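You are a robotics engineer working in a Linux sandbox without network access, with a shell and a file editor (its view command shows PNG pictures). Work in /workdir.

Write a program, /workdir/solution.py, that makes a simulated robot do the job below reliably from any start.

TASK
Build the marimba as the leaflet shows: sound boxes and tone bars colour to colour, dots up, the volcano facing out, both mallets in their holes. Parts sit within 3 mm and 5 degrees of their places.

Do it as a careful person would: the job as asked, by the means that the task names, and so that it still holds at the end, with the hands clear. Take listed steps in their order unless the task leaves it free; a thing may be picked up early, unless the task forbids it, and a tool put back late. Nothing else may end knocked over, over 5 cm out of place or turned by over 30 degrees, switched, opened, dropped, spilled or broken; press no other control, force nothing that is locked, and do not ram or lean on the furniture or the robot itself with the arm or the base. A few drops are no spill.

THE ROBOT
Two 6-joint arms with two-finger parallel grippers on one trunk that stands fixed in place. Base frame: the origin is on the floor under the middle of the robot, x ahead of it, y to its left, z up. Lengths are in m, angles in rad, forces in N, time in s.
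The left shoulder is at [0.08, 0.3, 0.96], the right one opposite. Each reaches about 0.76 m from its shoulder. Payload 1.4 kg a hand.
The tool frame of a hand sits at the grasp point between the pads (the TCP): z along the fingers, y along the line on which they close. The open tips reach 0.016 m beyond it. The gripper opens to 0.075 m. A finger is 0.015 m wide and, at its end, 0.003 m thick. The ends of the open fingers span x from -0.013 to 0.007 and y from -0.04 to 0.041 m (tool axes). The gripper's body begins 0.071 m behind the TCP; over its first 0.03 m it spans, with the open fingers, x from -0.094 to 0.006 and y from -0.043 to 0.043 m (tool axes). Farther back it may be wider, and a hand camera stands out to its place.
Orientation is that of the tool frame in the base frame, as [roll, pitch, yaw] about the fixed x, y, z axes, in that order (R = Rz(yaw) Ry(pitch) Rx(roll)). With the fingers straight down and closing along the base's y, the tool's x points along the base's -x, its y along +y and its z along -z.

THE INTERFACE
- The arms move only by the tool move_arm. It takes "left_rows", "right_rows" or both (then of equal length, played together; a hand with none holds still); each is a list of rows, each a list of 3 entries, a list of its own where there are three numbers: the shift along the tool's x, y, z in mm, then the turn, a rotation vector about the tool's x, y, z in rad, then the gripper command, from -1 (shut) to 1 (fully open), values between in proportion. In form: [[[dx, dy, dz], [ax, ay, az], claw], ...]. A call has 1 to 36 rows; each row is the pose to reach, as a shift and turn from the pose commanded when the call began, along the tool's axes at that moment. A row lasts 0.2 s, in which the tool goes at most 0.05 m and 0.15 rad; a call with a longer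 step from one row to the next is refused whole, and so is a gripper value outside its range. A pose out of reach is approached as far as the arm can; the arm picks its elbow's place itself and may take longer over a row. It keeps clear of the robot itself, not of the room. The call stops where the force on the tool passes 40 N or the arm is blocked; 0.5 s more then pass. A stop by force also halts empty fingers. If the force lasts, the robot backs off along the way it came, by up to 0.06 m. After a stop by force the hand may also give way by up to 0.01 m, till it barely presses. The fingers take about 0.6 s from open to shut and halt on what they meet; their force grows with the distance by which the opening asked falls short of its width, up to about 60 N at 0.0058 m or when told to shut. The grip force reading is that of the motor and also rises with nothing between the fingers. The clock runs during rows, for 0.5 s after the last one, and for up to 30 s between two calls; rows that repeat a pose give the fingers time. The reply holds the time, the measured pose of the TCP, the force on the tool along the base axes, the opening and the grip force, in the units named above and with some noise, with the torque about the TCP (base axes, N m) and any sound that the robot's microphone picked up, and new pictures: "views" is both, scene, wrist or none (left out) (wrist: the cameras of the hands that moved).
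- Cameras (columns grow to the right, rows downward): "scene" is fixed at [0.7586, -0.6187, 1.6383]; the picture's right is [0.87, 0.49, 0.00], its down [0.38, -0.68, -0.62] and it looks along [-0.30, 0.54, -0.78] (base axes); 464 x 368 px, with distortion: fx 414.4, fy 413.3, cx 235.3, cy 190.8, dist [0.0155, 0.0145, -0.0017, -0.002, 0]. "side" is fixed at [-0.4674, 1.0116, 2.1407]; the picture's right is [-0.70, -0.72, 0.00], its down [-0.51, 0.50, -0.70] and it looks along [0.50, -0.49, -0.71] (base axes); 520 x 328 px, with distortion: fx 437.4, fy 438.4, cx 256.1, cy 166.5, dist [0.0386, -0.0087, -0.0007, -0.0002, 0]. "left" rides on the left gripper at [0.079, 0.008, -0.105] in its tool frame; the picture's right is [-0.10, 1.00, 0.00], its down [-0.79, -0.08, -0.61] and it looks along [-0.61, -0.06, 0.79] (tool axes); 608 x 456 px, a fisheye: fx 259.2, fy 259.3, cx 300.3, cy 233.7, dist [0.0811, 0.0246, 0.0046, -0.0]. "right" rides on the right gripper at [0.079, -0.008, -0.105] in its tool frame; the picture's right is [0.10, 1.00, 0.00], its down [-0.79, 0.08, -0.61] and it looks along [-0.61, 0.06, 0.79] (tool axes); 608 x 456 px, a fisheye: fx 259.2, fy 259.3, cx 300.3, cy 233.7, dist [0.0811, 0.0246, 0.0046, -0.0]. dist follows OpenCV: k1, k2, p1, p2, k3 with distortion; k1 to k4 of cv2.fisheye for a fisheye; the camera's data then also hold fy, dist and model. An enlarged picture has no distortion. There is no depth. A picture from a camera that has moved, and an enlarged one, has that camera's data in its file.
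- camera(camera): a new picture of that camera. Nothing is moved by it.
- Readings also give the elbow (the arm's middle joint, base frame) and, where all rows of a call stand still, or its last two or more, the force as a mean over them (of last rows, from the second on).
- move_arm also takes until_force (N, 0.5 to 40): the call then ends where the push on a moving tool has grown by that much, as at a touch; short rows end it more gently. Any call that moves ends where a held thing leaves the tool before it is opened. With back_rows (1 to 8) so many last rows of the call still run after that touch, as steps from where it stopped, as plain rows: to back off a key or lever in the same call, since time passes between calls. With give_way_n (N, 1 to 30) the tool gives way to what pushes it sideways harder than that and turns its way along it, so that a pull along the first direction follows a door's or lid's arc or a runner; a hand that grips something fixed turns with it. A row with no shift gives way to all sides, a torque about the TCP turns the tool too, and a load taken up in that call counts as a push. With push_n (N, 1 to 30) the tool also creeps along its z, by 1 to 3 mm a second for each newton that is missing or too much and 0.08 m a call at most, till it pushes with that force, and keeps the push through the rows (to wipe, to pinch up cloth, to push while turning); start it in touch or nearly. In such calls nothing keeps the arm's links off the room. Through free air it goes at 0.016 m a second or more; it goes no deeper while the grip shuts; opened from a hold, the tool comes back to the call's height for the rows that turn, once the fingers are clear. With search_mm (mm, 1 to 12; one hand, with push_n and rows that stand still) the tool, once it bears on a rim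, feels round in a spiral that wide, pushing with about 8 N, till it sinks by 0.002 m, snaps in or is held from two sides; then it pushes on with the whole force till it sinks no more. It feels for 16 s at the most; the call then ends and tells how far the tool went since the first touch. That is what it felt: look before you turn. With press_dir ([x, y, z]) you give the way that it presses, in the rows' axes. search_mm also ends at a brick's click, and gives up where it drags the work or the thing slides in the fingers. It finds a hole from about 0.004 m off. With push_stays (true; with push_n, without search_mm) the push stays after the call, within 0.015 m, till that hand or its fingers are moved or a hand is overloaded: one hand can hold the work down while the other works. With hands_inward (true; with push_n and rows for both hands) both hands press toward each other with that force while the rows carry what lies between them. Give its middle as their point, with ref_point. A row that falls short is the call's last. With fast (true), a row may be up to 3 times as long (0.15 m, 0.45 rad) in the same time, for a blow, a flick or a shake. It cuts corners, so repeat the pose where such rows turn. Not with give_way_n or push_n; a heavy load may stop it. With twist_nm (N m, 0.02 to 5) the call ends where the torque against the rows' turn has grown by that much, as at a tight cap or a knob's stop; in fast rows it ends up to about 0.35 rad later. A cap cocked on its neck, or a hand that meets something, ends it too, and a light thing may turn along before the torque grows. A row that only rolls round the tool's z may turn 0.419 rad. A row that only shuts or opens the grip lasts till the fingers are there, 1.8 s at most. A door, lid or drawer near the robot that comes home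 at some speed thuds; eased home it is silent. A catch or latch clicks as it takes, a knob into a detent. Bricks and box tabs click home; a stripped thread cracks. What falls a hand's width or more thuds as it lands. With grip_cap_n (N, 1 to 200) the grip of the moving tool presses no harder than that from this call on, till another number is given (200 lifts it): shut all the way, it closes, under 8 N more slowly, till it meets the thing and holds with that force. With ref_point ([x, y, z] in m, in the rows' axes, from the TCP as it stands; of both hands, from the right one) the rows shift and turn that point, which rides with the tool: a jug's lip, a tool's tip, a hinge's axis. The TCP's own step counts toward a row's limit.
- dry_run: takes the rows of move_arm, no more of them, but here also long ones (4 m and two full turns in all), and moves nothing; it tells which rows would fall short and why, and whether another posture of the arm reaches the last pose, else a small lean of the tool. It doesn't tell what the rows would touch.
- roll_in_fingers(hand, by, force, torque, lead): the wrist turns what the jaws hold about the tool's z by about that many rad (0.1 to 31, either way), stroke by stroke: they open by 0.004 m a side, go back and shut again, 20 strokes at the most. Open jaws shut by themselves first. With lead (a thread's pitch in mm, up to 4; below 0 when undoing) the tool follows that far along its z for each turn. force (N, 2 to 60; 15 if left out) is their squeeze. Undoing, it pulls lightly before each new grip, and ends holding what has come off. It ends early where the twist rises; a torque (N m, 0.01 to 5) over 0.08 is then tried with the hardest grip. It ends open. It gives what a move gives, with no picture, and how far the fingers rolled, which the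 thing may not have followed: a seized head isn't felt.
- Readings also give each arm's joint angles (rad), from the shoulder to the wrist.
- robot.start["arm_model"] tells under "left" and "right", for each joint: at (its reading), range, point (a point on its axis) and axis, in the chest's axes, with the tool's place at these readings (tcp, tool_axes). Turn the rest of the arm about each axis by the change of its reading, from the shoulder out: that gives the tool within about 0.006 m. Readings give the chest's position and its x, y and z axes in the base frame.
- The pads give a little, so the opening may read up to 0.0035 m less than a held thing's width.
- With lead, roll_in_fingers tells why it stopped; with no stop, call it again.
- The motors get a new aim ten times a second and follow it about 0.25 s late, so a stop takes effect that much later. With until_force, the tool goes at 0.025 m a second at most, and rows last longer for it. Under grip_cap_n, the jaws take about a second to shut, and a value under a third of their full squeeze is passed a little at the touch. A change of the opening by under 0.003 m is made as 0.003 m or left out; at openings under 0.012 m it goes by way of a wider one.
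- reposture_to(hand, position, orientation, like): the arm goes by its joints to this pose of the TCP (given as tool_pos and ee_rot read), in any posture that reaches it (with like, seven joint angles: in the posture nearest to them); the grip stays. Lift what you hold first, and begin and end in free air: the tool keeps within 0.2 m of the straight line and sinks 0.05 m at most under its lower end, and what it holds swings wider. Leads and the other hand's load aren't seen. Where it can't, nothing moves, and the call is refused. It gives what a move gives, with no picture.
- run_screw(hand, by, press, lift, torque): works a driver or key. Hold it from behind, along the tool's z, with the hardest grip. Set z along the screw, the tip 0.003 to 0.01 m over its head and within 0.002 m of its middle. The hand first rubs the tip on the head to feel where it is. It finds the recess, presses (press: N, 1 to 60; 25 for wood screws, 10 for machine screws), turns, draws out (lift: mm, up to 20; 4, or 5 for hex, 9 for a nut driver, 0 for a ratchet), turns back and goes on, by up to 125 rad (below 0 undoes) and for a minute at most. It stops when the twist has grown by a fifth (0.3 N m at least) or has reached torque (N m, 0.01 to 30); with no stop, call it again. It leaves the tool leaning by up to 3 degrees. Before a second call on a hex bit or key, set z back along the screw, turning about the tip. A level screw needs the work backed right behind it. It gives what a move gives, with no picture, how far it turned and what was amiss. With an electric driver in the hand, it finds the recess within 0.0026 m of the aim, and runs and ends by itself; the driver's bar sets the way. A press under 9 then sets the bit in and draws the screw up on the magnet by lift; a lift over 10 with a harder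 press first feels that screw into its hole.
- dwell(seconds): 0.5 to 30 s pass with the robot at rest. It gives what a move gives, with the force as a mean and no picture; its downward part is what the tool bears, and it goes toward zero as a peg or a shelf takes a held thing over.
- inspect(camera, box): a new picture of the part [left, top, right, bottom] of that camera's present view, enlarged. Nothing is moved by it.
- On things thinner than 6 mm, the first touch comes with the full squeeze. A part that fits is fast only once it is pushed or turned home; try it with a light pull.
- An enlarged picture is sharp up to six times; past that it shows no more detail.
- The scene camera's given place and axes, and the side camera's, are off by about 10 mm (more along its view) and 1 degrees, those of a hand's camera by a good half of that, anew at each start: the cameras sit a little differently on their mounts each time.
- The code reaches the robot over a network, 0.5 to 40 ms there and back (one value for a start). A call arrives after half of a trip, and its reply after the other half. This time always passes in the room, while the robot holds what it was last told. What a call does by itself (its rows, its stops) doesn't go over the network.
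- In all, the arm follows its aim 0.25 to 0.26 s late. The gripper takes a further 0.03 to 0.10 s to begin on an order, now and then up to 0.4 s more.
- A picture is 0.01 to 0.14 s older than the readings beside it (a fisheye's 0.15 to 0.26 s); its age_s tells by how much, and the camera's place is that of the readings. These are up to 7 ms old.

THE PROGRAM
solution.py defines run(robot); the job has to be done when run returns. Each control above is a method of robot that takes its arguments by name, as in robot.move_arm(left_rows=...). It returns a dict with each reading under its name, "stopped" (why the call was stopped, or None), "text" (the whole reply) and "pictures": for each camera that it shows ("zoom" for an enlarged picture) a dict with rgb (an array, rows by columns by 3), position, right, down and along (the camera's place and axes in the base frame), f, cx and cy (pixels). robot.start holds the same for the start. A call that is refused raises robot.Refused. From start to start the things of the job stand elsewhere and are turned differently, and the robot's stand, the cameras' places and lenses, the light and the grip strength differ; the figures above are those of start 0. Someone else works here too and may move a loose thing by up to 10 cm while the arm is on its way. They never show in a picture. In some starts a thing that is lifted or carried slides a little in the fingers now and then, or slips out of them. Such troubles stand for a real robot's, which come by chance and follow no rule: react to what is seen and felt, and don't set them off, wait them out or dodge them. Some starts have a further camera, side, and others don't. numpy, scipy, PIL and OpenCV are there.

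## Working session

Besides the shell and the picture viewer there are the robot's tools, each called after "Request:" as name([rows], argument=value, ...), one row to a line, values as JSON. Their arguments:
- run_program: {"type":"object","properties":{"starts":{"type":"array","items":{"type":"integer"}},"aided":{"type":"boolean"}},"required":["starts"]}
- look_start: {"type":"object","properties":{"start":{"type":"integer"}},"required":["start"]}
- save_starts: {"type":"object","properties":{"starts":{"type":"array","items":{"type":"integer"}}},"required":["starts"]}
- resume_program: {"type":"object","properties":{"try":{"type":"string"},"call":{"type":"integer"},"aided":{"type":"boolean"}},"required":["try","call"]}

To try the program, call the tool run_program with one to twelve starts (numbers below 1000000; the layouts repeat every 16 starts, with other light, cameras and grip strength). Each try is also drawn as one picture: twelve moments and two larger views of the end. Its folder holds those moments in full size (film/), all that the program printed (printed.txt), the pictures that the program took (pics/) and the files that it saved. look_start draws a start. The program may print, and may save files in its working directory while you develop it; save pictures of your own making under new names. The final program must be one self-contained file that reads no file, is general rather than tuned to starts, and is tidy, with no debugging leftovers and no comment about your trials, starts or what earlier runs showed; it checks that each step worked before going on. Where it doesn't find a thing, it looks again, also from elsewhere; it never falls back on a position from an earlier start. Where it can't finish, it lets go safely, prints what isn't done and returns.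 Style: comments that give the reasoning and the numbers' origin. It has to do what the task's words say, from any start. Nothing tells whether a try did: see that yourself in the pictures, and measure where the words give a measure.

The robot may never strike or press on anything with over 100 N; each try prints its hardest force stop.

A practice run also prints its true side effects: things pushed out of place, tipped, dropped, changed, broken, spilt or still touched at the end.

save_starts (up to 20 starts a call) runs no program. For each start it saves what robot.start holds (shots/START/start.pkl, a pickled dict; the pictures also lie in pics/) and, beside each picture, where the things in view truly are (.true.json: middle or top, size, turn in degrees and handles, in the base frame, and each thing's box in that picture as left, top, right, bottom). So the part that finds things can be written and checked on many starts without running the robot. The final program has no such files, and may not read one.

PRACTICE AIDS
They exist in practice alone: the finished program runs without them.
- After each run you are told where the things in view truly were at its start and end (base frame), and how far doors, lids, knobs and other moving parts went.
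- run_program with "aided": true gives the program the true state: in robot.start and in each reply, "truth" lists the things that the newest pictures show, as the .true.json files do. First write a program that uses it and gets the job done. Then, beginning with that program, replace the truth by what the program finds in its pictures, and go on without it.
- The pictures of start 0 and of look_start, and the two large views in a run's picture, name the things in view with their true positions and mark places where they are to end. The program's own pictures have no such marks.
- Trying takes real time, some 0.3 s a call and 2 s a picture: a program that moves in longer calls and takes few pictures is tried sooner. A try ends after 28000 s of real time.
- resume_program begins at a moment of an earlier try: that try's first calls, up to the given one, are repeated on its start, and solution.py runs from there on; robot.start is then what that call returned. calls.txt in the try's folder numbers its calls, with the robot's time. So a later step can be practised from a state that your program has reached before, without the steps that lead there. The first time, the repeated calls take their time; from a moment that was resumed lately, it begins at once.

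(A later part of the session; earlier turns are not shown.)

```bash
cd /workdir && cat src/a_geom.py src/b_shape.py src/d_fit.py
```

```text
import itertools

import cv2
import numpy as np
from scipy.spatial import ConvexHull
from scipy.spatial.transform import Rotation

# ======================================================================================
# Rigid motions
# ======================================================================================

MM = 1e-3
DEG = np.pi / 180
UP = np.array([0.0, 0.0, 1.0])


def turn_about(axis, angle):
    """Rotation matrices about the x, y or z axis (0, 1, 2); angle may be an array."""
    angle = np.asarray(angle, float)
    R = np.zeros(angle.shape + (3, 3))
    i, j = (axis + 1) % 3, (axis + 2) % 3
    R[..., axis, axis] = 1
    R[..., i, i] = R[..., j, j] = np.cos(angle)
    R[..., j, i] = np.sin(angle)
    R[..., i, j] = -np.sin(angle)
    return R


def rx(angle):
    return turn_about(0, angle)


def ry(angle):
    return turn_about(1, angle)


def rz(angle):
    return turn_about(2, angle)


def pose(R=np.eye(3), p=(0, 0, 0)):
    """4 x 4 poses from rotations and positions; either may be a stack."""
    R, p = np.asarray(R, float), np.asarray(p, float)
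    T = np.zeros(np.broadcast_shapes(R.shape[:-2], p.shape[:-1]) + (4, 4))
    T[..., :3, :3], T[..., :3, 3], T[..., 3, 3] = R, p, 1
    return T


def shift(p):
    return pose(p=p)


def inv(T):
    Rt = np.swapaxes(T[..., :3, :3], -1, -2)
    return pose(Rt, -(Rt @ T[..., :3, 3:])[..., 0])


def carry(T, points):
    """Points (n, 3) of a body, seen from where the body has the pose or poses T."""
    return np.asarray(points) @ np.swapaxes(T[..., :3, :3], -1, -2) + T[..., None, :3, 3]


def spot(T, point):
    return T[..., :3, :3] @ np.asarray(point, float) + T[..., :3, 3]


def rexp(v):
    return Rotation.from_rotvec(v).as_matrix()


def rlog(R):
    return Rotation.from_matrix(R).as_rotvec()


def norm(v):
    return np.linalg.norm(v, axis=-1)


def unit(v):
    v = np.asarray(v, float)
    return v / np.maximum(norm(v), 1e-12)[..., None]


def gap(A, B):
    """Distance and angle between two poses."""
    return norm(A[:3, 3] - B[:3, 3]), norm(rlog(A[:3, :3].T @ B[:3, :3]))


def blend(A, B, shares):
    """Poses on the straight way from A to B."""
    shares = np.asarray(shares, float)[..., None]
    turn = rlog(A[:3, :3].T @ B[:3, :3])
    return pose(A[:3, :3] @ rexp(shares * turn), A[:3, 3] + shares * (B[:3, 3] - A[:3, 3]))


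def heading(T):
    return np.arctan2(T[1, 0], T[0, 0])


def grid(*axes):
    return np.array(list(itertools.product(*axes)), float)
# ======================================================================================
# Shapes: unions of convex pieces, which can be hit by rays and whose edges can be sought
# ======================================================================================

# What a surface is made of, with its usual sRGB colour where the table looks mid grey.
PAINTS = {
    "red": (200, 45, 38), "orange": (226, 128, 48), "yellow": (228, 200, 70), "green": (76, 168, 72),
    "teal": (58, 162, 150), "blue": (52, 86, 186), "purple": (122, 62, 170), "pink": (222, 140, 180),
    "wood": (186, 132, 72), "dark": (58, 34, 24), "felt": (52, 50, 46), "brass": (160, 105, 35),
    "bar": (140, 60, 42), "hole": (22, 12, 8), "cream": (216, 200, 148), "stick": (198, 160, 96),
    "head": (66, 52, 42), "robot": (50, 47, 47), "table": (150, 150, 148), "paper": (215, 215, 212),
    "pine": (28, 88, 44), "maroon": (120, 22, 18), "unknown": (150, 130, 110),
}
PAINT = {name: k for k, name in enumerate(PAINTS)}
COLOURS = list(PAINTS)[:8]
EDGE_STEP = 1.5 * MM


def cuboid(xs, ys, zs):
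    return grid(xs, ys, zs)


def frustum(*levels):
    """Rectangles (half x, half y, z) round the z axis."""
    return np.vstack([grid((-x, x), (-y, y), (z,)) for x, y, z in levels])


def lathe(x, y, levels, sides=12):
    """Circles (radius, z) round an upright axis, as polygons of the same mean radius."""
    a = (np.arange(sides) + 0.5) * 2 * np.pi / sides
    grow = 2 / (1 + np.cos(np.pi / sides))
    return np.vstack([np.c_[x + r * grow * np.cos(a), y + r * grow * np.sin(a), np.full(sides, z)]
                      for r, z in levels])


class Shape:
    """pieces: (corners in mm, paint[, "round" or "mute"]). Of a round piece only the outline
    and the sharp rims show as edges; a mute piece hides things but its edges aren't sought.
    blocks: the coarser boxes that the hands keep clear of, as (xs, ys, zs[, yaw]) in mm."""

    def __init__(self, pieces, blocks=()):
        self.corners = [np.asarray(piece[0], float) * MM for piece in pieces]
        self.paints = np.array([PAINT[piece[1]] for piece in pieces])
        planes = [self.faces(corners) for corners in self.corners]
        most = max(map(len, planes))
        padded = np.array([np.vstack([p, np.tile(p[0], (most - len(p), 1))]) for p in planes], np.float32)
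        self.normals, self.offsets = padded[..., :3].copy(), padded[..., 3].copy()
        self.centres = np.array([(c.min(0) + c.max(0)) / 2 for c in self.corners], np.float32)
        self.radii = np.array([norm(c - m).max() for c, m in zip(self.corners, self.centres)], np.float32)
        everything = np.vstack(self.corners)
        self.low, self.high = everything.min(0), everything.max(0)
        self.middle, self.radius = (self.low + self.high) / 2, norm(self.high - self.low) / 2
        self.hull = everything[ConvexHull(everything).vertices]
        self.sample_edges(planes, [piece[2] if len(piece) > 2 else "" for piece in pieces])
        self.blocks = [(pose(rz(b[3] if len(b) > 3 else 0), np.mean(b[:3], 1) * MM), np.ptp(b[:3], 1) * MM / 2)
                       for b in blocks]

    @staticmethod
    def faces(corners):
        found = []
        for plane in ConvexHull(corners).equations:
            if not any(np.abs(plane - other).max() < 1e-5 for other in found):
                found.append(plane)
        return np.array(found)

    def sample_edges(self, planes, styles):
        rows = []
        for k, (corners, faces, style) in enumerate(zip(self.corners, planes, styles)):
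            if style == "mute":
                continue
            on = np.abs(corners @ faces[:, :3].T + faces[:, 3]) < 1e-6
            for i, j in zip(*np.nonzero(np.triu(on.astype(int) @ on.T >= 2, 1))):
                first, second = faces[on[i] & on[j], :3][:2]
                length = norm(corners[j] - corners[i])
                count = int(round(length / EDGE_STEP + 0.1))
                soft = style == "round" and first @ second > 0.68
                for share in (np.arange(count) + 0.5) / max(count, 1):
                    rows.append([*(corners[i] + share * (corners[j] - corners[i])),
                                 *(corners[j] - corners[i]) / length, *first, *second, soft, k, i, j, share])
        rows = np.array(rows).reshape(-1, 17)
        outside = rows[:, :3] + 0.2 * MM * unit(rows[:, 6:9] + rows[:, 9:12])
        rows = rows[self.depth_inside(outside) < 0]
        # In random order, so that any leading share of the samples is spread over all the edges.
        rows = rows[np.random.default_rng(0).permutation(len(rows))]
        self.edge_points, self.edge_ways = rows[:, :3], rows[:, 3:6]
        self.edge_faces, self.edge_soft = rows[:, 6:12].reshape(-1, 2, 3), rows[:, 12] > 0
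        self.edge_source = rows[:, 13:]

    def depth_inside(self, points):
        """How deep each point lies in the shape; below zero outside."""
        return np.max([-(points @ n.T + d).max(1) for n, d in zip(self.normals, self.offsets)], 0)

    def cast(self, origin, rays):
        """For the unit rays that hit: their index, the distance, the piece and the face's normal."""
        origin, rays = origin.astype(np.float32), rays.astype(np.float32)
        towards = self.centres - origin
        along = rays @ towards.T
        ray, piece = np.nonzero((along ** 2 > (towards ** 2).sum(1) - self.radii ** 2) & (along > -self.radii))
        slope = np.einsum("pkc,pc->pk", self.normals[piece], rays[ray])
        slope[np.abs(slope) < 1e-9] = 1e-9
        reach = -(self.normals @ origin + self.offsets)[piece] / slope
        entries = np.where(slope < 0, reach, -np.inf)
        face, entry = entries.argmax(1), entries.max(1)
        hits = np.nonzero((entry < np.where(slope > 0, reach, np.inf).min(1)) & (entry > 0))[0]
        hits = hits[np.argsort(entry[hits])]
        hits = hits[np.unique(ray[hits], return_index=True)[1]]
        return ray[hits], entry[hits], piece[hits], self.normals[piece[hits], face[hits]]


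class Thing:
    """A shape at a pose in the base frame."""

    def __init__(self, name, shape, T):
        self.name, self.shape, self.T = name, shape, T

    @property
    def centre(self):
        return spot(self.T, self.shape.middle)


def trace(origin, rays, things):
    """What each ray meets first: distance, index of the thing (-1: none), paint, normal."""
    depth, owner = np.full(len(rays), 9.0), np.full(len(rays), -1)
    paint, normal = np.full(len(rays), PAINT["unknown"]), np.tile(UP, (len(rays), 1))
    for k, thing in enumerate(things):
        towards, R = thing.centre - origin, thing.T[:3, :3]
        along = rays @ towards
        near = np.nonzero((along ** 2 > towards @ towards - thing.shape.radius ** 2)
                          & (along > -thing.shape.radius))[0]
        if len(near):
            ray, distance, piece, face = thing.shape.cast((origin - thing.T[:3, 3]) @ R, rays[near] @ R)
            first = distance < depth[near[ray]]
            ray = near[ray[first]]
            depth[ray], owner[ray] = distance[first], k
            paint[ray], normal[ray] = thing.shape.paints[piece[first]], face[first] @ R.T
    return depth, owner, paint, normal
# ======================================================================================
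# Pictures, and fitting shapes to the edges in them
# ======================================================================================

# Shadows and gloss change lightness far more than hue, so lightness counts less in an edge.
LAB_WEIGHTS = np.array([0.6, 1.0, 1.0], np.float32)


def to_lab(rgb):
    return cv2.cvtColor(np.asarray(rgb, np.float32) / 255, cv2.COLOR_RGB2Lab) * LAB_WEIGHTS


PAINT_LAB = to_lab([list(PAINTS.values())])[0]


class View:
    """An enlarged (so undistorted) picture with its camera's pose T: x right, y down, z along."""

    def __init__(self, picture, T=None, gains=(1, 1, 1)):
        self.raw, self.f = picture["rgb"], picture["f"]
        self.centre = np.array([picture["cx"], picture["cy"]], float)
        self.size = np.array(self.raw.shape[1::-1])
        self.T = camera_pose(picture) if T is None else T
        self.balance(gains)

    def balance(self, gains):
        self.gains = np.asarray(gains, np.float32)
        self.rgb = np.minimum(self.raw * self.gains, 255)
        self.lab = cv2.GaussianBlur(to_lab(self.rgb), (0, 0), 0.7)
        self.slopes = {}

    @property
    def eye(self):
        return self.T[:3, 3]

    def project(self, points):
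        """Pixels and depths of points in the base frame."""
        local = (points - self.eye) @ self.T[:3, :3]
        return local[..., :2] / np.maximum(local[..., 2:], 1e-3) * self.f + self.centre, local[..., 2]

    def rays(self, pixels):
        flat = (pixels - self.centre) / self.f
        return unit(np.concatenate([flat, np.ones_like(flat[..., :1])], -1)) @ self.T[:3, :3].T

    def holds(self, pixels, border=3):
        return ((pixels > border) & (pixels < self.size - 1 - border)).all(-1)

    def slope(self, level):
        """Colour gradients of the picture at 1 / 2**level of its size."""
        if level not in self.slopes:
            small = self.lab
            for _ in range(level):
                small = cv2.pyrDown(small)
            self.slopes[level] = [cv2.Sobel(small, -1, dx, 1 - dx, scale=1 / 8) for dx in (1, 0)]
        return self.slopes[level]


def camera_pose(picture):
    axes = np.array([picture["right"], picture["down"], picture["along"]]).T
    return pose(rexp(rlog(axes)), picture["position"])


def lookup(image, pixels, smooth=True):
    """Values of an image at an array (n, m, 2) of pixels."""
    return cv2.remap(image, np.ascontiguousarray(pixels, np.float32), None,
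                     cv2.INTER_LINEAR if smooth else cv2.INTER_NEAREST, borderMode=cv2.BORDER_REPLICATE)


class Edges:
    """The points on the edges of `sought` that a view should show, with the colour step
    expected across each. `scene` is everything that can hide them or lie behind them."""

    def __init__(self, view, sought, scene, spacing=4.0, most=900):
        self.view = view
        found = [self.candidates(thing, scene.index(thing), spacing, most) for thing in sought]
        points, ways, owner, index = (np.concatenate(column) for column in zip(*found))
        pixels, depth = view.project(points)
        tangent = unit(view.project(points + 0.1 * MM * ways)[0] - pixels)
        across = tangent[:, ::-1] * [-1, 1]
        # A ray a little to each side tells whether the edge is in sight and what it divides.
        sides = [trace(view.eye, view.rays(pixels + step * across), scene) for step in (-0.9, 0.9)]
        (d0, o0, p0, n0), (d1, o1, p1, n1) = sides
        distance = norm(points - view.eye)
        slack = 1 * MM + 5 * distance / view.f
        jump = np.abs(d0 - d1) > 2 * slack
        keep = ((np.abs(np.minimum(d0, d1) - distance) < slack) & ((o0 == owner) | (o1 == owner))
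                & ((p0 != p1) | jump | ((n0 * n1).sum(1) < 0.8)))
        step = PAINT_LAB[p1] - PAINT_LAB[p0]
        plain = (norm(step) < 12) | (p0 == PAINT["unknown"]) | (p1 == PAINT["unknown"])
        self.points, self.pixels, self.across = points[keep], pixels[keep], across[keep]
        self.depth, self.owner, self.index = depth[keep], owner[keep], index[keep]
        self.step, self.plain = unit(step[keep]).astype(np.float32), plain[keep]
        self.scene = scene

    def candidates(self, thing, owner, spacing, most):
        shape, view = thing.shape, self.view
        sight = spot(inv(thing.T), view.eye) - shape.edge_points
        facing = np.einsum("nfc,nc->nf", shape.edge_faces, sight) > 0
        shown = np.where(shape.edge_soft, facing[:, 0] != facing[:, 1], facing.any(1))
        points = carry(thing.T, shape.edge_points)
        pixels, depth = view.project(points)
        length = EDGE_STEP * view.f / np.maximum(depth, 0.01) * norm(np.cross(shape.edge_ways, unit(sight)))
        rank = np.arange(len(points)) / max(len(points), 1) * spacing / np.maximum(length, 1e-6)
        index = np.nonzero(shown & (rank < 1) & (depth > 0.03) & view.holds(pixels))[0]
        index = index[np.argsort(rank[index])[:most]]
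        return points[index], shape.edge_ways[index] @ thing.T[:3, :3].T, np.full(len(index), owner), index

    def __len__(self):
        return len(self.points)

    def motion(self, freedoms):
        """Pixels moved by each point for a unit of each freedom: (n, 2, 6 * len(freedoms))."""
        view = self.view
        flat = (self.pixels - view.centre) / view.f
        axes = view.T[:3, :3].T
        pull = (axes[:2] - flat[:, :, None] * axes[2]) * (view.f / self.depth)[:, None, None]
        columns = []
        for freedom in freedoms:
            moves = np.array([thing in freedom.members for thing in self.scene], float)[self.owner]
            moves -= view in freedom.members
            twist = np.concatenate([pull, np.cross((self.points - freedom.centre)[:, None], pull)], 2)
            columns.append(moves[:, None, None] * twist @ freedom.basis)
        return np.concatenate(columns, 2)

    def strength(self, slope, chosen=slice(None)):
        """The part of colour slopes (n, m, 3) across the edges that is of the expected kind."""
        size = np.sqrt(np.einsum("nmc,nmc->nm", slope, slope)) + 1e-3
        along = np.maximum(np.einsum("nmc,nc->nm", slope, self.step[chosen]), 0)
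        return np.where(self.plain[chosen, None], 0.6 * size, along * along / size)

    def seek(self, reach):
        """The peaks of strength within `reach` pixels: offsets (n, m) and heights from 0 to 1."""
        steps = np.arange(-reach - 2, reach + 3.0)
        line = self.pixels[:, None] + steps[:, None] * self.across[:, None]
        beside = self.across[:, None, ::-1] * [-1.2, 1.2]
        colours = sum(lookup(self.view.lab, line + k * beside) for k in (-1, 0, 1)) / 3
        strength = self.strength((colours[:, 2:] - colours[:, :-2]) / 2)
        before, middle, after = strength[:, :-2], strength[:, 1:-1], strength[:, 2:]
        peak = (middle > before) & (middle >= after) & (middle > 0.8)
        offsets = steps[2:-2] + (before - after) / np.minimum(2 * (before + after - 2 * middle), -1e-6) * peak
        return offsets, peak * middle / (middle + 3)

    def agreement(self):
        """For each point, from 0 to 1, how surely the picture has its edge just there."""
        if not len(self):
            return np.zeros(0)
        offsets, heights = self.seek(3)
        width = np.maximum(1.3, 0.6 * MM * self.view.f / self.depth)[:, None]
        return (np.minimum(2 * heights, 1) * np.exp(-0.5 * (offsets / width) ** 2)).max(1)


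class Freedom:
    """Things and views that may move together, by about `shifts` and `turns` along the axes of `pivot`."""

    def __init__(self, members, pivot, shifts, turns):
        self.members, self.centre, self.moved = list(members), pivot[:3, 3].copy(), np.zeros(6)
        self.basis = np.zeros((6, 6))
        self.basis[:3, :3], self.basis[3:, 3:] = pivot[:3, :3] * shifts, pivot[:3, :3] * turns

    def move(self, amount):
        twist = self.basis @ amount
        change = shift(self.centre + twist[:3]) @ pose(rexp(twist[3:])) @ shift(-self.centre)
        for member in self.members:
            member.T = change @ member.T
        self.centre, self.moved = self.centre + twist[:3], self.moved + amount


def apply_moves(freedoms, amounts):
    for freedom, amount in zip(freedoms, amounts.reshape(-1, 6)):
        freedom.move(amount)


def fit_roughly(views, sought, scene, freedoms, tries=500, rounds=7):
    """Cross-entropy search through the freedoms' range, on ever finer copies of the pictures."""
    sets = []
    for view in views:
        edges = Edges(view, sought, scene, spacing=5, most=2400 // len(sought) + 100)
        chosen = np.lexsort((np.random.default_rng(0).random(len(edges)), edges.plain))[:max(400 // len(views), 150)]
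        if len(chosen) > 5:
            sets.append((edges, chosen, edges.motion(freedoms)[chosen].astype(np.float32)))
    if not sets:
        return
    rng = np.random.default_rng(1)
    moved = np.concatenate([freedom.moved for freedom in freedoms])
    mean, spread = np.zeros(len(moved)), np.eye(len(moved)) * 1.3
    for _ in range(rounds):
        trials = mean + rng.standard_normal((tries, len(mean))) @ spread.T
        trials[0] = mean
        score, count, finest = 0, 0, True
        for edges, chosen, motion in sets:
            scatter = np.sqrt(((motion @ spread) ** 2).sum((1, 2)).mean())
            level = int(np.clip(np.log2(scatter / 2.5 + 1e-6), 0, 3))
            finest &= scatter < 2
            pixels = edges.pixels[chosen, None] + np.swapaxes(motion @ trials.T.astype(np.float32), 1, 2)
            across = edges.across[chosen].astype(np.float32)
            slope = sum(lookup(image, pixels / 2 ** level, False) * across[:, k, None, None]
                        for k, image in enumerate(edges.view.slope(level)))
            strength = edges.strength(slope, chosen)
            score, count = score + (strength / (strength + 3)).sum(0), count + len(chosen)
        best = trials[np.argsort(0.002 * ((trials + moved) ** 2).sum(1) - score / count)[:tries // 12]]
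        mean = best.mean(0)
        spread = np.linalg.cholesky(np.cov(best.T) + 0.15 * spread @ spread.T + 1e-9 * np.eye(len(mean)))
        if finest:
            break
    apply_moves(freedoms, mean)


def fit_finely(views, sought, scene, freedoms, reaches=(6, 3), most=700):
    """Robust least squares on the nearest fitting edges. Gives the covariance of the freedoms."""
    size = 6 * len(freedoms)
    information = np.eye(size)
    for reach in reaches:
        sets = [edges for edges in (Edges(view, sought, scene, most=most) for view in views) if len(edges)]
        if not sets:
            break
        slope = np.vstack([np.einsum("nc,nck->nk", e.across, e.motion(freedoms)) for e in sets])
        offsets, heights = (np.vstack(column) for column in zip(*[e.seek(reach) for e in sets]))
        # Neighbouring points err alike, so each counts as a reading good to 2 px or 1 mm.
        trust = np.concatenate([np.where(e.plain, 0.6, 1) / (4 + (MM * e.view.f / e.depth) ** 2 / 2) for e in sets])
        moved, amounts = np.concatenate([freedom.moved for freedom in freedoms]), np.zeros(size)
        for width in np.geomspace(reach / 1.5, max(reach / 4, 0.9), 6):
            misses = offsets - (slope @ amounts)[:, None]
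            weights = heights * np.exp(-0.5 * (misses / width) ** 2)
            pick = np.arange(len(misses)), weights.argmax(1)
            weighted = slope * (weights[pick] * trust)[:, None]
            information = weighted.T @ slope + np.eye(size)
            amounts = np.linalg.solve(information, weighted.T @ offsets[pick] - moved)
        apply_moves(freedoms, amounts)
    return np.linalg.inv(information)


def fit(views, sought, scene, freedoms):
    fit_roughly(views, sought, scene, freedoms)
    return fit_finely(views, sought, scene, freedoms)


def match(views, thing, scene):
    """How well a thing's clear edges agree with the pictures (0 to 1), and how many are in sight."""
    scores = [edges.agreement()[~edges.plain] for edges in (Edges(view, [thing], scene) for view in views)]
    scores = np.concatenate(scores)
    return scores.sum() / (len(scores) + 3), len(scores)
```

```bash
cd /workdir && cat dev/kin.py dev/survey_base.py dev/lib.py dev/pmodels.py dev/m1.py dev/truth.py
```

```text
import numpy as np
from scipy.spatial.transform import Rotation
def rx(a):
    c,s=np.cos(a),np.sin(a); return np.array([[1,0,0],[0,c,-s],[0,s,c]])
def ry(a):
    c,s=np.cos(a),np.sin(a); return np.array([[c,0,s],[0,1,0],[-s,0,c]])
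def rz(a):
    c,s=np.cos(a),np.sin(a); return np.array([[c,-s,0],[s,c,0],[0,0,1]])
def pose(R=np.eye(3),p=(0,0,0)):
    T=np.eye(4);T[:3,:3]=R;T[:3,3]=p;return T
def inv(T):
    return pose(T[:3,:3].T,-T[:3,:3].T@T[:3,3])
def rlog(R): return Rotation.from_matrix(R).as_rotvec()
def rexp(v): return Rotation.from_rotvec(v).as_matrix()
DOWN=np.diag([-1.,1,-1])
SIDE={'left':-1,'right':1}
LIM=np.array([[-2.583,3.019],[-1.5359,2.0595],[.0349,3.0543],[-1.5359,1.5359],[.0349,3.1067],[-2.0595,2.0595]])
def fk(h,q):
    s=SIDE[h];A=rz(s*q[0]);p=np.array([.06,-s*.3,.96])+A@[.02,0,0]
    p=p+A@ry(q[1])@[0,0,.264]
    p=p+A@ry(q[1]+q[2]-np.pi/2)@[.245,0,.06]
    B=A@ry(q[1]+q[2]+q[3]-np.pi);p=p+B@[0,0,-.074]
    R=B@rx(-s*(q[4]-np.pi/2))@rz(-s*q[5])@DOWN
    return pose(R,p+R@[.044,0,.1663])
def ik(h,T):
    s=SIDE[h];R=T[:3,:3];W=T[:3,3]-R@[.044,0,.1663]-[.06,-s*.3,.96]
    a=np.arctan2(W[1],W[0]);M=rz(-a)@R@DOWN
    phi=np.arcsin(-M[1,2]);th=np.arctan2(M[0,2],M[2,2]);psi=np.arctan2(M[1,0],M[1,1])
    r=np.hypot(W[0],W[1])-.02+.074*np.sin(th);z=W[2]+.074*np.cos(th)
    L1,L2=.264,np.hypot(.245,.06);d=np.hypot(r,z)
    c=(d*d-L1*L1-L2*L2)/(2*L1*L2)
    if abs(c)>1: return None
    e=np.arccos(c);q2=np.arctan2(r,z)-np.arctan2(L2*np.sin(e),L1+L2*c);q3=e+np.arctan2(.06,.245)
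    return np.array([s*a,q2,q3,th+np.pi-q2-q3,np.pi/2-s*phi,-s*psi])
def ok(q): return q is not None and np.all(q>=LIM[:,0]) and np.all(q<=LIM[:,1])
def read_pose(r,h): return pose(Rotation.from_euler('xyz',r[h+'_ee_rot']).as_matrix(),r[h+'_tool_pos'])
def read_q(r,h): return np.array(r[h+'_joint angles'])[[0,1,3,4,5,6]]
import pickle,time
class Sv:
    def __init__(s,robot):
        s.robot=robot;s.log=[];s.cmd={h:read_pose(robot.start,h) for h in SIDE};s.keep(robot.start,'start');s.g={h:1 for h in SIDE}
    def keep(s,r,tag):
        s.log.append(dict(tag=tag,r={k:v for k,v in r.items() if k!='pictures'},pics={c:dict(p) for c,p in r.get('pictures',{}).items()},cmd={h:s.cmd[h].copy() for h in s.cmd}));return r
    def path(s,h,Ts,g=None,**kw):
        if g is not None: s.g[h]=g
        for i in range(0,len(Ts),36):
            C=s.cmd[h];rows=[]
            for T in Ts[i:i+36]:
                D=inv(C)@T;rows.append([(D[:3,3]*1000).tolist(),rlog(D[:3,:3]).tolist(),s.g[h]])
            s.cmd[h]=T;r=s.keep(s.robot.move_arm(**{h+'_rows':rows},**kw),'move_'+h)
            if r['stopped'] or 'reach' in r['text']: print('!!',r['stopped'],r['text'][-200:])
        return r
    def goto(s,h,T,g=None,hold=0,**kw):
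        C=s.cmd[h];v=rlog(C[:3,:3].T@T[:3,:3]);d=T[:3,3]-C[:3,3];n=int(max(1,np.ceil(np.linalg.norm(d)/.04),np.ceil(np.linalg.norm(v)/.12)))
        return s.path(h,[pose(C[:3,:3]@rexp(v*k/n),C[:3,3]+d*k/n) for k in range(1,n+1)]+[T]*hold,g,**kw)
    def joints(s,h,q,hold=0):
        q0=ik(h,s.cmd[h]);n=int(np.ceil(np.abs(np.array(q)-q0).sum()/.1+.01));
        return s.path(h,[fk(h,q0+(np.array(q)-q0)*k/n) for k in range(1,n+1)]+[fk(h,q)]*hold)
    def repos(s,h,T):
        r=s.robot.reposture_to(hand=h,position=T[:3,3].tolist(),orientation=Rotation.from_matrix(T[:3,:3]).as_euler('xyz').tolist());s.cmd[h]=T;return s.keep(r,'repos_'+h)
    def park(s,h):
        T=s.cmd[h].copy();T[2,3]=1.02;s.goto(h,T);s.repos(h,fk(h,[-1.3,0.0,1.6,1.45,np.pi/2,0]))
    def save(s): pickle.dump(s.log,open('log.pkl','wb'))
    def zoom_at(s,cam,P,z):
        p=s.robot.start['pictures'][cam];R=np.array([p['right'],p['down'],p['along']]);c=R@(P-p['position']);u=c[:2]/c[2]*p['f']+[p['cx'],p['cy']]
        H,W=p['rgb'].shape[:2];w,h=W/z/2,H/z/2;u=np.clip(u,[w,h],[W-w,H-h])
        return s.keep(s.robot.inspect(camera=cam,box=[int(u[0]-w),int(u[1]-h),int(u[0]+w),int(u[1]+h)]),'zoom_'+cam)
import sys,glob,json,pickle,os,time
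sys.path.insert(0,'/workdir/dev')
def load_src(*names):
    for f in sorted(glob.glob('/workdir/src/*.py')):
        if not names or os.path.basename(f)[0] in names: exec(compile(open(f).read(),f,'exec'),globals())
load_src(*os.environ.get('SRC',''))
np.set_printoptions(precision=2,suppress=True,linewidth=170)
from mont import mont
from truth import truth
def load_pic(f):
    j=json.load(open(f[:-4]+'.json'));j['rgb']=cv2.imread(f)[:,:,::-1].copy();return j
def overlay(view,sought,scene,scale=1,crop=None,spacing=2,col=None):
    im=cv2.resize(view.raw[:,:,::-1],None,fx=scale,fy=scale,interpolation=cv2.INTER_CUBIC)
    e=Edges(view,sought,scene,spacing=spacing,most=9000);a=e.agreement()
    for u,s,p in zip((e.pixels+.5)*scale-.5,a,e.plain):
        c=col or ((0,255,0) if s>.5 else (255,128,0) if p else (255,0,255))
        x,y=int(round(u[0])),int(round(u[1]));im[y:y+1+(scale>1.6),x:x+1+(scale>1.6)]=c
    if crop is not None:
        uv=view.project(np.vstack([carry(t.T,t.shape.hull) for t in crop]))[0]*scale
        lo=np.maximum(uv.min(0)-15,0).astype(int);hi=(uv.max(0)+15).astype(int);im=im[lo[1]:hi[1],lo[0]:hi[0]]
    return im
def unfish(p,f=230,W=760,H=620):
    K=np.array([[p['f'],0,p['cx']],[0,p['fy'],p['cy']],[0,0,1]]);N=np.array([[f,0,W/2],[0,f,H/2+20],[0,0,1.]])
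    m=cv2.fisheye.initUndistortRectifyMap(K,np.array(p['dist'],float),np.eye(3),N,(W,H),cv2.CV_32FC1)
    o=dict(p);o.update(rgb=cv2.remap(p['rgb'],*m,cv2.INTER_CUBIC,borderMode=cv2.BORDER_REPLICATE),f=f,cx=N[0,2],cy=N[1,2]);return o
from lib import *
class P(dict):
    __getattr__=dict.__getitem__
p0=P(pitch=46,deck=118,deckt=12,deckw=68,deckw2=68,sx=14.5,sy=19,rail=144,felt=1.5,rw=5,pin=161,pinr=2.5,pintip=1.2,pinc=4,node=.276,
 w0=-220,w1=-200,ww=85,wh=145,b0=200,b1=242,bw=70,bh=118,b2=85,b3=28,bp=52,hx=221.5,hy=31,hr=4.8,
 s0=52,s1=68,sz0=14,sz1=30,gx0=72,gx1=83,gx2=91,gy0=-88,gy1=-84,gy2=-73,gy3=-65,gz0=30,gz1=36,gz2=90,gc=0,
 cz=18,bx=13,by=17.5,tap=25,tx=3,ty=4,band0=34,band1=44,ix=9,iy=14,
 barh=13,holer=3.9,dotr=11,barw=15,
 rl=240,rw2=30,rh=49,rbw=36,rbh=6,rsx=15,rsy=19.5,rhx=222,rhr=5,rt=10,
 mr=3.5,mh0=175,mh1=194,mh2=200,mhr=12,mhr2=8,
 pl=80,pt=4,ph=65,pz=8,stl=50,stw=13,sth=28,stb=22,stbh=6)
def frame(p):
    L=[(cuboid((p.w0,p.w1),(-p.ww,p.ww),(0,p.wh)),'dark'),
       (cuboid((p.b0,p.b1),(-p.bw,p.bw),(p.b2,p.bh)),'dark'),(cuboid((p.b0,p.b1),(-p.bw,p.bw),(0,p.b3)),'dark')]
    zs=(p.deck-p.deckt,p.deck);X=(np.arange(8)-3.5)*p.pitch;ends=[p.w1]+[x+d for x in X for d in(-p.sx,p.sx)]+[p.b0]
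    for a,b in zip(ends[::2],ends[1::2]): L.append((cuboid((a,b),(-p.sy,p.sy),zs),'wood'))
    node=lambda x:p.node*(190-9*(x/p.pitch+3.5))
    for s in(-1,1):
        L+=[(cuboid((p.b0,p.b1),(s*p.bp,s*p.bw),(p.b3,p.b2)),'dark'),(cuboid((p.w1,p.b0),(s*p.s0,s*p.s1),(p.sz0,p.sz1)),'dark'),
            (cuboid((p.w1,p.b0),(s*p.sy,s*p.deckw),zs),'wood'),(lathe(p.hx,s*p.hy,[(p.hr,p.bh),(p.hr,p.bh+.1)]),'hole','round')]
        for z,m in(((p.deck,p.rail-p.felt),'wood'),((p.rail-p.felt,p.rail),'felt')):
            L.append((np.array([(x,s*node(x)+d,h) for x in(p.w1,p.b0) for d in(-p.rw,p.rw) for h in z]),m))
        for x in X: L.append((lathe(x,s*node(x),[(p.pinr,p.rail),(p.pinr,p.pin-p.pinc),(p.pintip,p.pin)],8),'brass','round'))
        g=lambda a,b:(p.gc+s*a,p.gc+s*b)
        L+=[(cuboid(g(p.gx1,p.gx2),(p.gy0,p.gy3),(p.gz1,p.gz2)),'dark'),(cuboid(g(p.gx0,p.gx1),(p.gy0,p.gy1),(p.gz1,p.gz2)),'dark'),(cuboid(g(p.gx0,p.gx1),(p.gy2,p.gy3),(p.gz1,p.gz2)),'dark')]
    L.append((cuboid((p.gc-p.gx2,p.gc+p.gx2),(p.gy0,p.gy3),(p.gz0,p.gz1)),'dark'))
    return L
def sbox(p,k):
    t=(120-7*k)/2;c=COLOURS[k]
    return [(frustum((15,23,t-p.cz),(15,23,t)),c),(frustum((p.bx,p.by,t-p.cz),(p.bx,p.by,-t+p.tap),(p.tx,p.ty,-t)),'wood'),
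      (frustum((p.bx+.1,p.by+.1,t-p.band0),(p.bx+.1,p.by+.1,t-p.band1)),c),(frustum((p.ix,p.iy,t),(p.ix,p.iy,t+.1)),'hole')]
def bar(p,k):
    l=190-9*k
    return [(cuboid((-p.barw,p.barw),(-l/2,l/2),(0,p.barh)),'bar'),(lathe(0,0,[(p.dotr,p.barh),(p.dotr,p.barh+.1)],16),COLOURS[k],'round')]+[(lathe(0,s*p.node*l,[(p.holer,p.barh),(p.holer,p.barh+.1)]),'hole','round') for s in(-1,1)]
def rack(p):
    X=(np.arange(8)-3.5)*50;ends=[-p.rl]+[x+d for x in X for d in(-p.rsx,p.rsx)]+[p.rl]
    L=[(cuboid((-p.rl,p.rl),(-p.rbw,p.rbw),(0,p.rbh)),'wood'),(cuboid((-p.rl+10,p.rl-10),(-p.rsy,p.rsy),(p.rbh,p.rh-p.rt)),'hole','mute')]
    for a,b in zip(ends[::2],ends[1::2]): L.append((cuboid((a,b),(-p.rsy,p.rsy),(p.rh-p.rt,p.rh)),'wood'))
    for s in(-1,1): L+=[(cuboid((-p.rl,p.rl),(s*p.rsy,s*p.rw2),(p.rbh,p.rh)),'wood'),(lathe(s*p.rhx,0,[(p.rhr,p.rh),(p.rhr,p.rh+.1)]),'hole','round')]
    return L
def mallet(p):
    return [(lathe(0,0,[(p.mr,p.rbh),(p.mr,p.mh0+p.rbh)]),'stick','round'),(lathe(0,0,[(p.mhr2,p.mh0+p.rbh),(p.mhr,p.mh0+p.rbh+p.mh2-p.mh1),(p.mhr,p.mh1+p.rbh),(p.mhr2,p.mh2+p.rbh)]),'head','round')]
def panel(p): return [(cuboid((-p.pl,p.pl),(-p.pt,p.pt),(p.pz,p.pz+p.ph)),'cream')]
def stand(p): return [(cuboid((-p.stl,p.stl),(-p.stb,p.stb),(0,p.stbh)),'wood')]+[(cuboid((-p.stl,p.stl),(s*(p.pt+1),s*p.stw),(p.stbh,p.sth)),'wood') for s in(-1,1)]
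def builder(name):
    w=name.split()
    if len(w)==2 and w[1] in('box','bar'): return lambda p:{'box':sbox,'bar':bar}[w[1]](p,COLOURS.index(w[0]))
    return globals()[w[0]]
def flat(x,y,yaw,z=.74): return pose(rz(yaw*DEG),(x,y,z))
TABLE=Shape([(cuboid((-282,444),(-690,690),(-30,0)),'table','mute')])
def pfit(sets,p,names,iters=4,reach=(6,4,3,3,2,2,2,2)):
    """sets: list of (views,things,scene,freedoms); joint fit of the params `names` and of all poses"""
    for it in range(iters):
        H=np.eye(len(names))*1e-1;g=np.zeros(len(names));back=[];cache={}
        for views,things,scene,fr in sets:
            for t in things:
                if t.name not in cache:
                    b=builder(t.name);base=b(p);sh=Shape(base);dv=[]
                    for n in names:
                        q=P(p);e=1e-3;q[n]+=e;alt=b(q);d=[(np.array(x[0])-np.array(y[0]))/e*MM for x,y in zip(alt,base)]
                        if any(np.abs(x).max()>0 for x in d):
                            off=np.cumsum([0]+[len(x) for x in d]);D=np.vstack(d);k,i,j,s=sh.edge_source.T;k=k.astype(int)
                            dv.append(D[off[k]+i.astype(int)]*(1-s)[:,None]+D[off[k]+j.astype(int)]*s[:,None])
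                        else: dv.append(np.zeros((len(sh.edge_points),3)))
                    cache[t.name]=sh,np.stack(dv,2)
                t.shape=cache[t.name][0]
            Js=[];rs=[];ws=[]
            for v in views:
                e=Edges(v,things,scene,spacing=3,most=3000)
                if not len(e): continue
                J=np.einsum('nc,nck->nk',e.across,e.motion(fr));fl=(e.pixels-v.centre)/v.f;ax=v.T[:3,:3].T
                pull=np.einsum('nc,ncd->nd',e.across,(ax[:2]-fl[:,:,None]*ax[2])*(v.f/e.depth)[:,None,None]);Jp=np.zeros((len(e),len(names)))
                for t in things:
                    m=e.owner==scene.index(t);Jp[m]=np.einsum('nd,ndk->nk',pull[m]@t.T[:3,:3],cache[t.name][1][e.index[m]])
                R=reach[it];o,h=e.seek(R);w=h*np.exp(-.5*(o/(R/1.6))**2);k=np.arange(len(e)),w.argmax(1)
                Js.append(np.c_[Jp,J]);rs.append(o[k]);ws.append(w[k]*np.where(e.plain,.6,1))
            J=np.vstack(Js);r=np.concatenate(rs);w=np.concatenate(ws)/2;n=len(names)
            A=(J*w[:,None]).T@J;b=(J*w[:,None]).T@r;D=A[n:,n:]+np.eye(len(A)-n);b[n:]-=np.concatenate([f.moved for f in fr])
            K=np.linalg.solve(D,np.c_[A[n:,:n],b[n:]]);H+=A[:n,:n]-A[:n,n:]@K[:,:n];g+=b[:n]-A[:n,n:]@K[:,n];back.append((fr,K))
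        d=np.linalg.solve(H,g)
        for n,x in zip(names,d): p[n]+=x
        for fr,K in back: apply_moves(fr,K[:,-1]-K[:,:-1]@d)
    sd=np.sqrt(np.diag(np.linalg.inv(H)))
    print(' '.join(f'{n}={p[n]:.{4 if n=="node" else 1}f}'+(f'(±{s:.1f})' if s>.15 else '') for n,s in zip(names,sd)))
from pmodels import *
p=P(p0);S={}
for s in (9,13,5,8):
    t=truth(s);c=t['marimba frame']['centre'];yaw=t['marimba frame']['yaw']
    F=Thing('frame',Shape(frame(p)),flat(c[0],c[1],yaw)@shift((-.011,.002,0)))
    R=Thing('rack',Shape(rack(p)),flat({9:.325,13:.425,5:.275,8:.275}[s],{9:-.04,13:.01,5:.06,8:.06}[s],-90))
    things=[F,R]
    for k,cn in enumerate(COLOURS[:7]):
        b=t[cn+' dotted tone bar'];things.append(Thing(cn+' bar',Shape(bar(p,k)),flat(*b['centre'][:2],b['yaw'])))
    scene=things+[Thing('table',TABLE,flat(R.T[0,3]+.193,R.T[1,3],0))]
    views=[View(load_pic(f'v/m{s}_{k}.png')) for k in(0,1)];fr=[]
    for v in views:
        f=Freedom([v],v.T,.012,.018);t0=time.time();fit_roughly([v],things,scene,[f]);fit([v],things,scene,[f]);fr.append(f)
        print(s,f.moved,match([v],F,scene),match([v],R,scene),time.time()-t0)
    for x in things: fr.append(Freedom([x],x.T,(.0007,.0007,0),(0,0,.008)) if 'bar' in x.name else Freedom([x],x.T,(.003,.003,0),(0,0,.01)))
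    S[s]=(views,things,scene,fr)
pickle.dump((p,S),open('v/S.pkl','wb'))
v,t,sc,_=S[13];cv2.imwrite('v/a.png',overlay(v[1],t,sc,2,crop=t[:1]))
import json,glob
def truth(s):
    d={}
    for f in glob.glob(f'/workdir/shots/{s}/pics/*.true.json'):
        for t in json.load(open(f))['things']: d[t['name']]=t
    return d
```

```bash
cd /workdir && rm v/S.pkl; ls start0/pics runs runs/006_start9 | head -60; cat dev/tri.py; cat solution.py | tail -50
```

```text
runs:
002_start1
003_start9
004_start0
005_start13
005_start5
005_start8
005_start9
006_start13
006_start9

runs/006_start9:
calls.txt
film
film.png
log.pkl
pics
printed.txt
solution.py

start0/pics:
000_left.json
000_left.png
000_right.json
000_right.png
000_scene.json
000_scene.png
000_side.json
000_side.png
import json,numpy as np,sys
from scipy.optimize import least_squares
sys.path.insert(0,'/workdir/dev')
from kin import *
np.set_printoptions(precision=1,suppress=True,linewidth=150)
def cam(n):
    j=json.load(open(f'/workdir/v/{n}.json'));R=np.array([j['right'],j['down'],j['along']]).T
    u,_,v=np.linalg.svd(R);j['T']=pose(u@v,j['position']);return j
def proj(c,P,T=None):
    T=c['T'] if T is None else T
    x=(np.asarray(P)-T[:3,3])@T[:3,:3];return x[...,:2]/x[...,2:]*c['f']+[c['cx'],c['cy']]
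def ray(c,uv): return c['T'][:3,3],c['T'][:3,:3]@[(uv[0]-c['cx'])/c['f'],(uv[1]-c['cy'])/c['f'],1]
def tri(*obs):
    A=np.zeros((3,3));b=np.zeros(3)
    for c,uv in obs:
        o,d=ray(c,uv);d=d/np.linalg.norm(d);M=np.eye(3)-np.outer(d,d);A+=M;b+=M@o
    return np.linalg.solve(A,b)
def plane(c,uv,ax,val):
    o,d=ray(c,uv);return o+d*(val-o[ax])/d[ax]
A,B=cam('m9_0'),cam('m9_1')
kn=[(0,(217,513),(.289,.332,.7528)),(0,(421,426),(.435,.35,.7528)),(0,(1222,1068),(.572,-.345,.7528)),(0,(1022,1270),(.427,-.386,.7528)),
(1,(648,1066),(.487,.316,.7528)),(1,(779,1096),(.435,.35,.7528)),(1,(1037,974),(.289,.332,.7528)),(1,(462,187),(.358,-.381,.7528)),(1,(540,176),(.299,-.376,.7528))]
pa=[(579,393),(618,434),(659,478),(705,523),(752,571),(799,620),(851,673),(905,728),(744,336),(779,376),(815,420),(854,465),(895,513),(938,564),(983,617),(1031,674)]
pb=[(561,567),(526,502),(492,443),(460,388),(431,335),(402,287),(376,240),(351,195),(350,617),(330,548),(311,484),(294,424),(279,367),(263,314),(248,264),(235,217)]
T0=[A['T'].copy(),B['T'].copy()]
def res(x):
    for k,c in enumerate((A,B)): c['T']=T0[k]@pose(rexp(x[6*k:6*k+3]),x[6*k+3:6*k+6])
    r=[proj((A,B)[k],P)-uv for k,uv,P in kn]
    for a,b in zip(pa,pb):
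        P=tri((A,a),(B,b));r+=[proj(A,P)-a,proj(B,P)-b]
    return np.r_[np.ravel(r),x/np.tile([.017]*3+[.01]*3,2)]
s=least_squares(res,np.zeros(12));res(s.x)
F=np.array([.518,-.041,.74])
def L(P): d=(P-F)*1000;return np.array([-d[1],d[0],d[2]])   # frame coords: x to the pink end, y away from robot
def t(n,a,b):
    P=tri((A,a),(B,b));print(n,L(P),'err',np.linalg.norm(proj(A,P)-a).round(1))
def z(n,c,uvs,h): print(n,*[L(plane(c,uv,2,.74+h/1000)) for uv in uvs])
if __name__=='__main__':
    print(s.x*1000,np.abs(s.fun).max())
    for a,b in zip(pa,pb): t('pin',a,b)
    t('wall top near outer',(492,381),(666,663));t('wall top far outer',(747,300),(322,753));t('wall top near inner',(503,398),(651,637));t('wall far inner',(760,315),(309,724))
    t('block top near out',(933,935),(378,172));t('block far out',(1182,818),(159,211));t('block far in',(1131,762),(168,250));t('block near in',(886,874),(392,208))
    t('hole near',(980,872),(323,199))
    t('rail near end top',(941,811),(347,183));t('rail near end top2',(961,802),(326,187));t('rail far end',(1080,749),(218,206));t('rail far end',(1061,757),(234,204))
    t('slot red near out',(628,424),(506,665));t('slot red',(686,404),(425,683));t('slot red',(706,430),(413,638));t('slot red',(648,451),(487,622))
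    t('slot pink',(976,734),(268,277));t('slot pink',(1014,773),(263,257));
    t('rack',(286,580),(911,731));t('rack',(380,548),(804,757));t('rack',(764,1128),(511,225));t('rack',(648,1185),(594,209))
    t('rack hole',(341,582),(847,719));t('rack hole',(686,1130),(561,231))
    t('rack slot',(329,625),(849,665));t('rack slot',(390,602),(779,681));t('rack slot',(411,630),(762,639));t('rack slot',(349,654),(827,624))
    t('rack slot last',(622,1095),(606,252));t('rack slot last',(588,1050),(621,279))
    t('mallet head',(287,379),(889,526));t('mallet head',(657,926),(566,44))
    t('panel',(517,258),(621,1252));t('panel',(524,253),(604,1265))
    z('wall foot',B,[(337,922),(648,836)],0);z('wall foot',A,[(533,587)],0);z('block foot',A,[(932,1080),(1161,965),(890,1026)],0)
    z('rack foot',A,[(645,1247),(778,1176)],0)
    z('table',A,[(18,313),(863,62),(1310,415),(540,1295)],0)
    z('leaflet',A,[(1146,696),(1345,892)],0)
    z('red bar',B,[(550,911),(605,895),(760,1246),(698,1264),(608,972),(692,1167)],13)
    z('pink bar',B,[(832,971),(890,958),(997,1199),(935,1213),(882,1013),(942,1147),(874,1013),(891,1013),(889,1078),(935,1078)],13)
    z('stand',B,[(372,1150),(515,1311)],4)
        return s.path(h,[pose(C[:3,:3]@rexp(v*k/n),C[:3,3]+d*k/n) for k in range(1,n+1)]+[T]*hold,g,**kw)
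    def joints(s,h,q,hold=0):
        q0=ik(h,s.cmd[h]);n=int(np.ceil(np.abs(np.array(q)-q0).sum()/.1+.01));
        return s.path(h,[fk(h,q0+(np.array(q)-q0)*k/n) for k in range(1,n+1)]+[fk(h,q)]*hold)
    def repos(s,h,T):
        r=s.robot.reposture_to(hand=h,position=T[:3,3].tolist(),orientation=Rotation.from_matrix(T[:3,:3]).as_euler('xyz').tolist());s.cmd[h]=T;return s.keep(r,'repos_'+h)
    def park(s,h):
        T=s.cmd[h].copy();T[2,3]=1.02;s.goto(h,T);s.repos(h,fk(h,[-1.3,0.0,1.6,1.45,np.pi/2,0]))
    def save(s): pickle.dump(s.log,open('log.pkl','wb'))
    def zoom_at(s,cam,P,z):
        p=s.robot.start['pictures'][cam];R=np.array([p['right'],p['down'],p['along']]);c=R@(P-p['position']);u=c[:2]/c[2]*p['f']+[p['cx'],p['cy']]
        H,W=p['rgb'].shape[:2];w,h=W/z/2,H/z/2;u=np.clip(u,[w,h],[W-w,H-h])
        return s.keep(s.robot.inspect(camera=cam,box=[int(u[0]-w),int(u[1]-h),int(u[0]+w),int(u[1]+h)]),'zoom_'+cam)
def run(robot):
    s=Sv(robot);rng=np.random.default_rng(1)
    for h in SIDE: s.park(h)
    F=np.array(robot.start['truth'][0]['centre'])
    def safe(h,q):
        T=fk(h,q);P=T@np.array([[0,0,.02,1],[.09,0,-.105,1],[-.1,.06,-.07,1],[-.1,-.06,-.07,1],[0,.06,-.07,1],[0,-.06,-.07,1],[-.12,0,-.17,1]]).T
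        return P[2].min()>.975
    def way(h,q):
        q0=ik(h,s.cmd[h]);return all(safe(h,q0+(q-q0)*t) for t in np.linspace(0,1,15))
    for h in SIDE:
        n=0
        while n<22:
            q=rng.uniform([-.2,-.5,.6,-.2,.9,-1.8],[1.1,1.1,2.2,1.5,2.25,1.8]);T=fk(h,q)
            if not way(h,q) or T[2,3]>1.07: continue
            c=T@[.079,0,-.105,1];a=T[:3,:3]@[-.45,0,.89];d=F-c[:3];d/=np.linalg.norm(d)
            if a@d<.8: continue
            s.joints(h,q,hold=2);n+=1
            s.keep(robot.camera(camera=h),'cam_'+h)
            if n<5:
                r=s.keep(robot.inspect(camera=h,box=[[150,80,450,305],[0,0,608,456],[400,100,560,220],[250,150,350,225]][n-1]),'zoom_'+h)
                print(r['text'],{k:(v if k!='rgb' else v.shape) for k,v in r['pictures']['zoom'].items()},{k:v for k,v in s.log[-2]['pics'][h].items() if k in('along','right')})
        if h=='right':
            cam=robot.start['pictures']['scene']['position']
            for ax in ([0,1,0],[0,-1,0],[1,0,0],[-1,0,0],[0,0,1]):
                for it in range(60000):
                    q=rng.uniform([-.6,-.5,.3,-1.5,.3,-2],[1.1,1.1,2.2,1.5,2.8,2]);T=fk(h,q);m=(T@[-.03,0,-.07,1])[:3];d=cam-m;d/=np.linalg.norm(d)
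                    if T[:3,:3]@ax@d<.9 or T[2,3]>1.15 or T[0,3]<.3: continue
                    v=np.cross(T[:3,:3]@ax,d);R=rexp(v/np.linalg.norm(v)*np.arcsin(np.linalg.norm(v)))@T[:3,:3];T=pose(R,m-R@[-.03,0,-.07]);q=ik(h,T)
                    if ok(q) and way(h,q): break
                else: print('none',ax);continue
                s.joints(h,q,hold=2);s.zoom_at('scene',m,2.6);s.zoom_at('scene',(T@[-.02,0,-.035,1])[:3],5.5)
                if ax[0]==1:
                    s.goto(h,T,-1,hold=4);s.zoom_at('scene',(T@[-.02,0,-.035,1])[:3],5.5);s.goto(h,T,1,hold=4)
        s.joints(h,[-1.3,0.0,1.3,1.45,np.pi/2,0])
        for g in (1,.5,0,-.5,-1,1):
            s.goto(h,s.cmd[h],g,hold=4);s.keep(robot.camera(camera=h),'fing_'+h);s.keep(robot.inspect(camera=h,box=[180,150,420,330]),'fingzoom_'+h)
    s.save();print('\n'*5+'.'*10)
```

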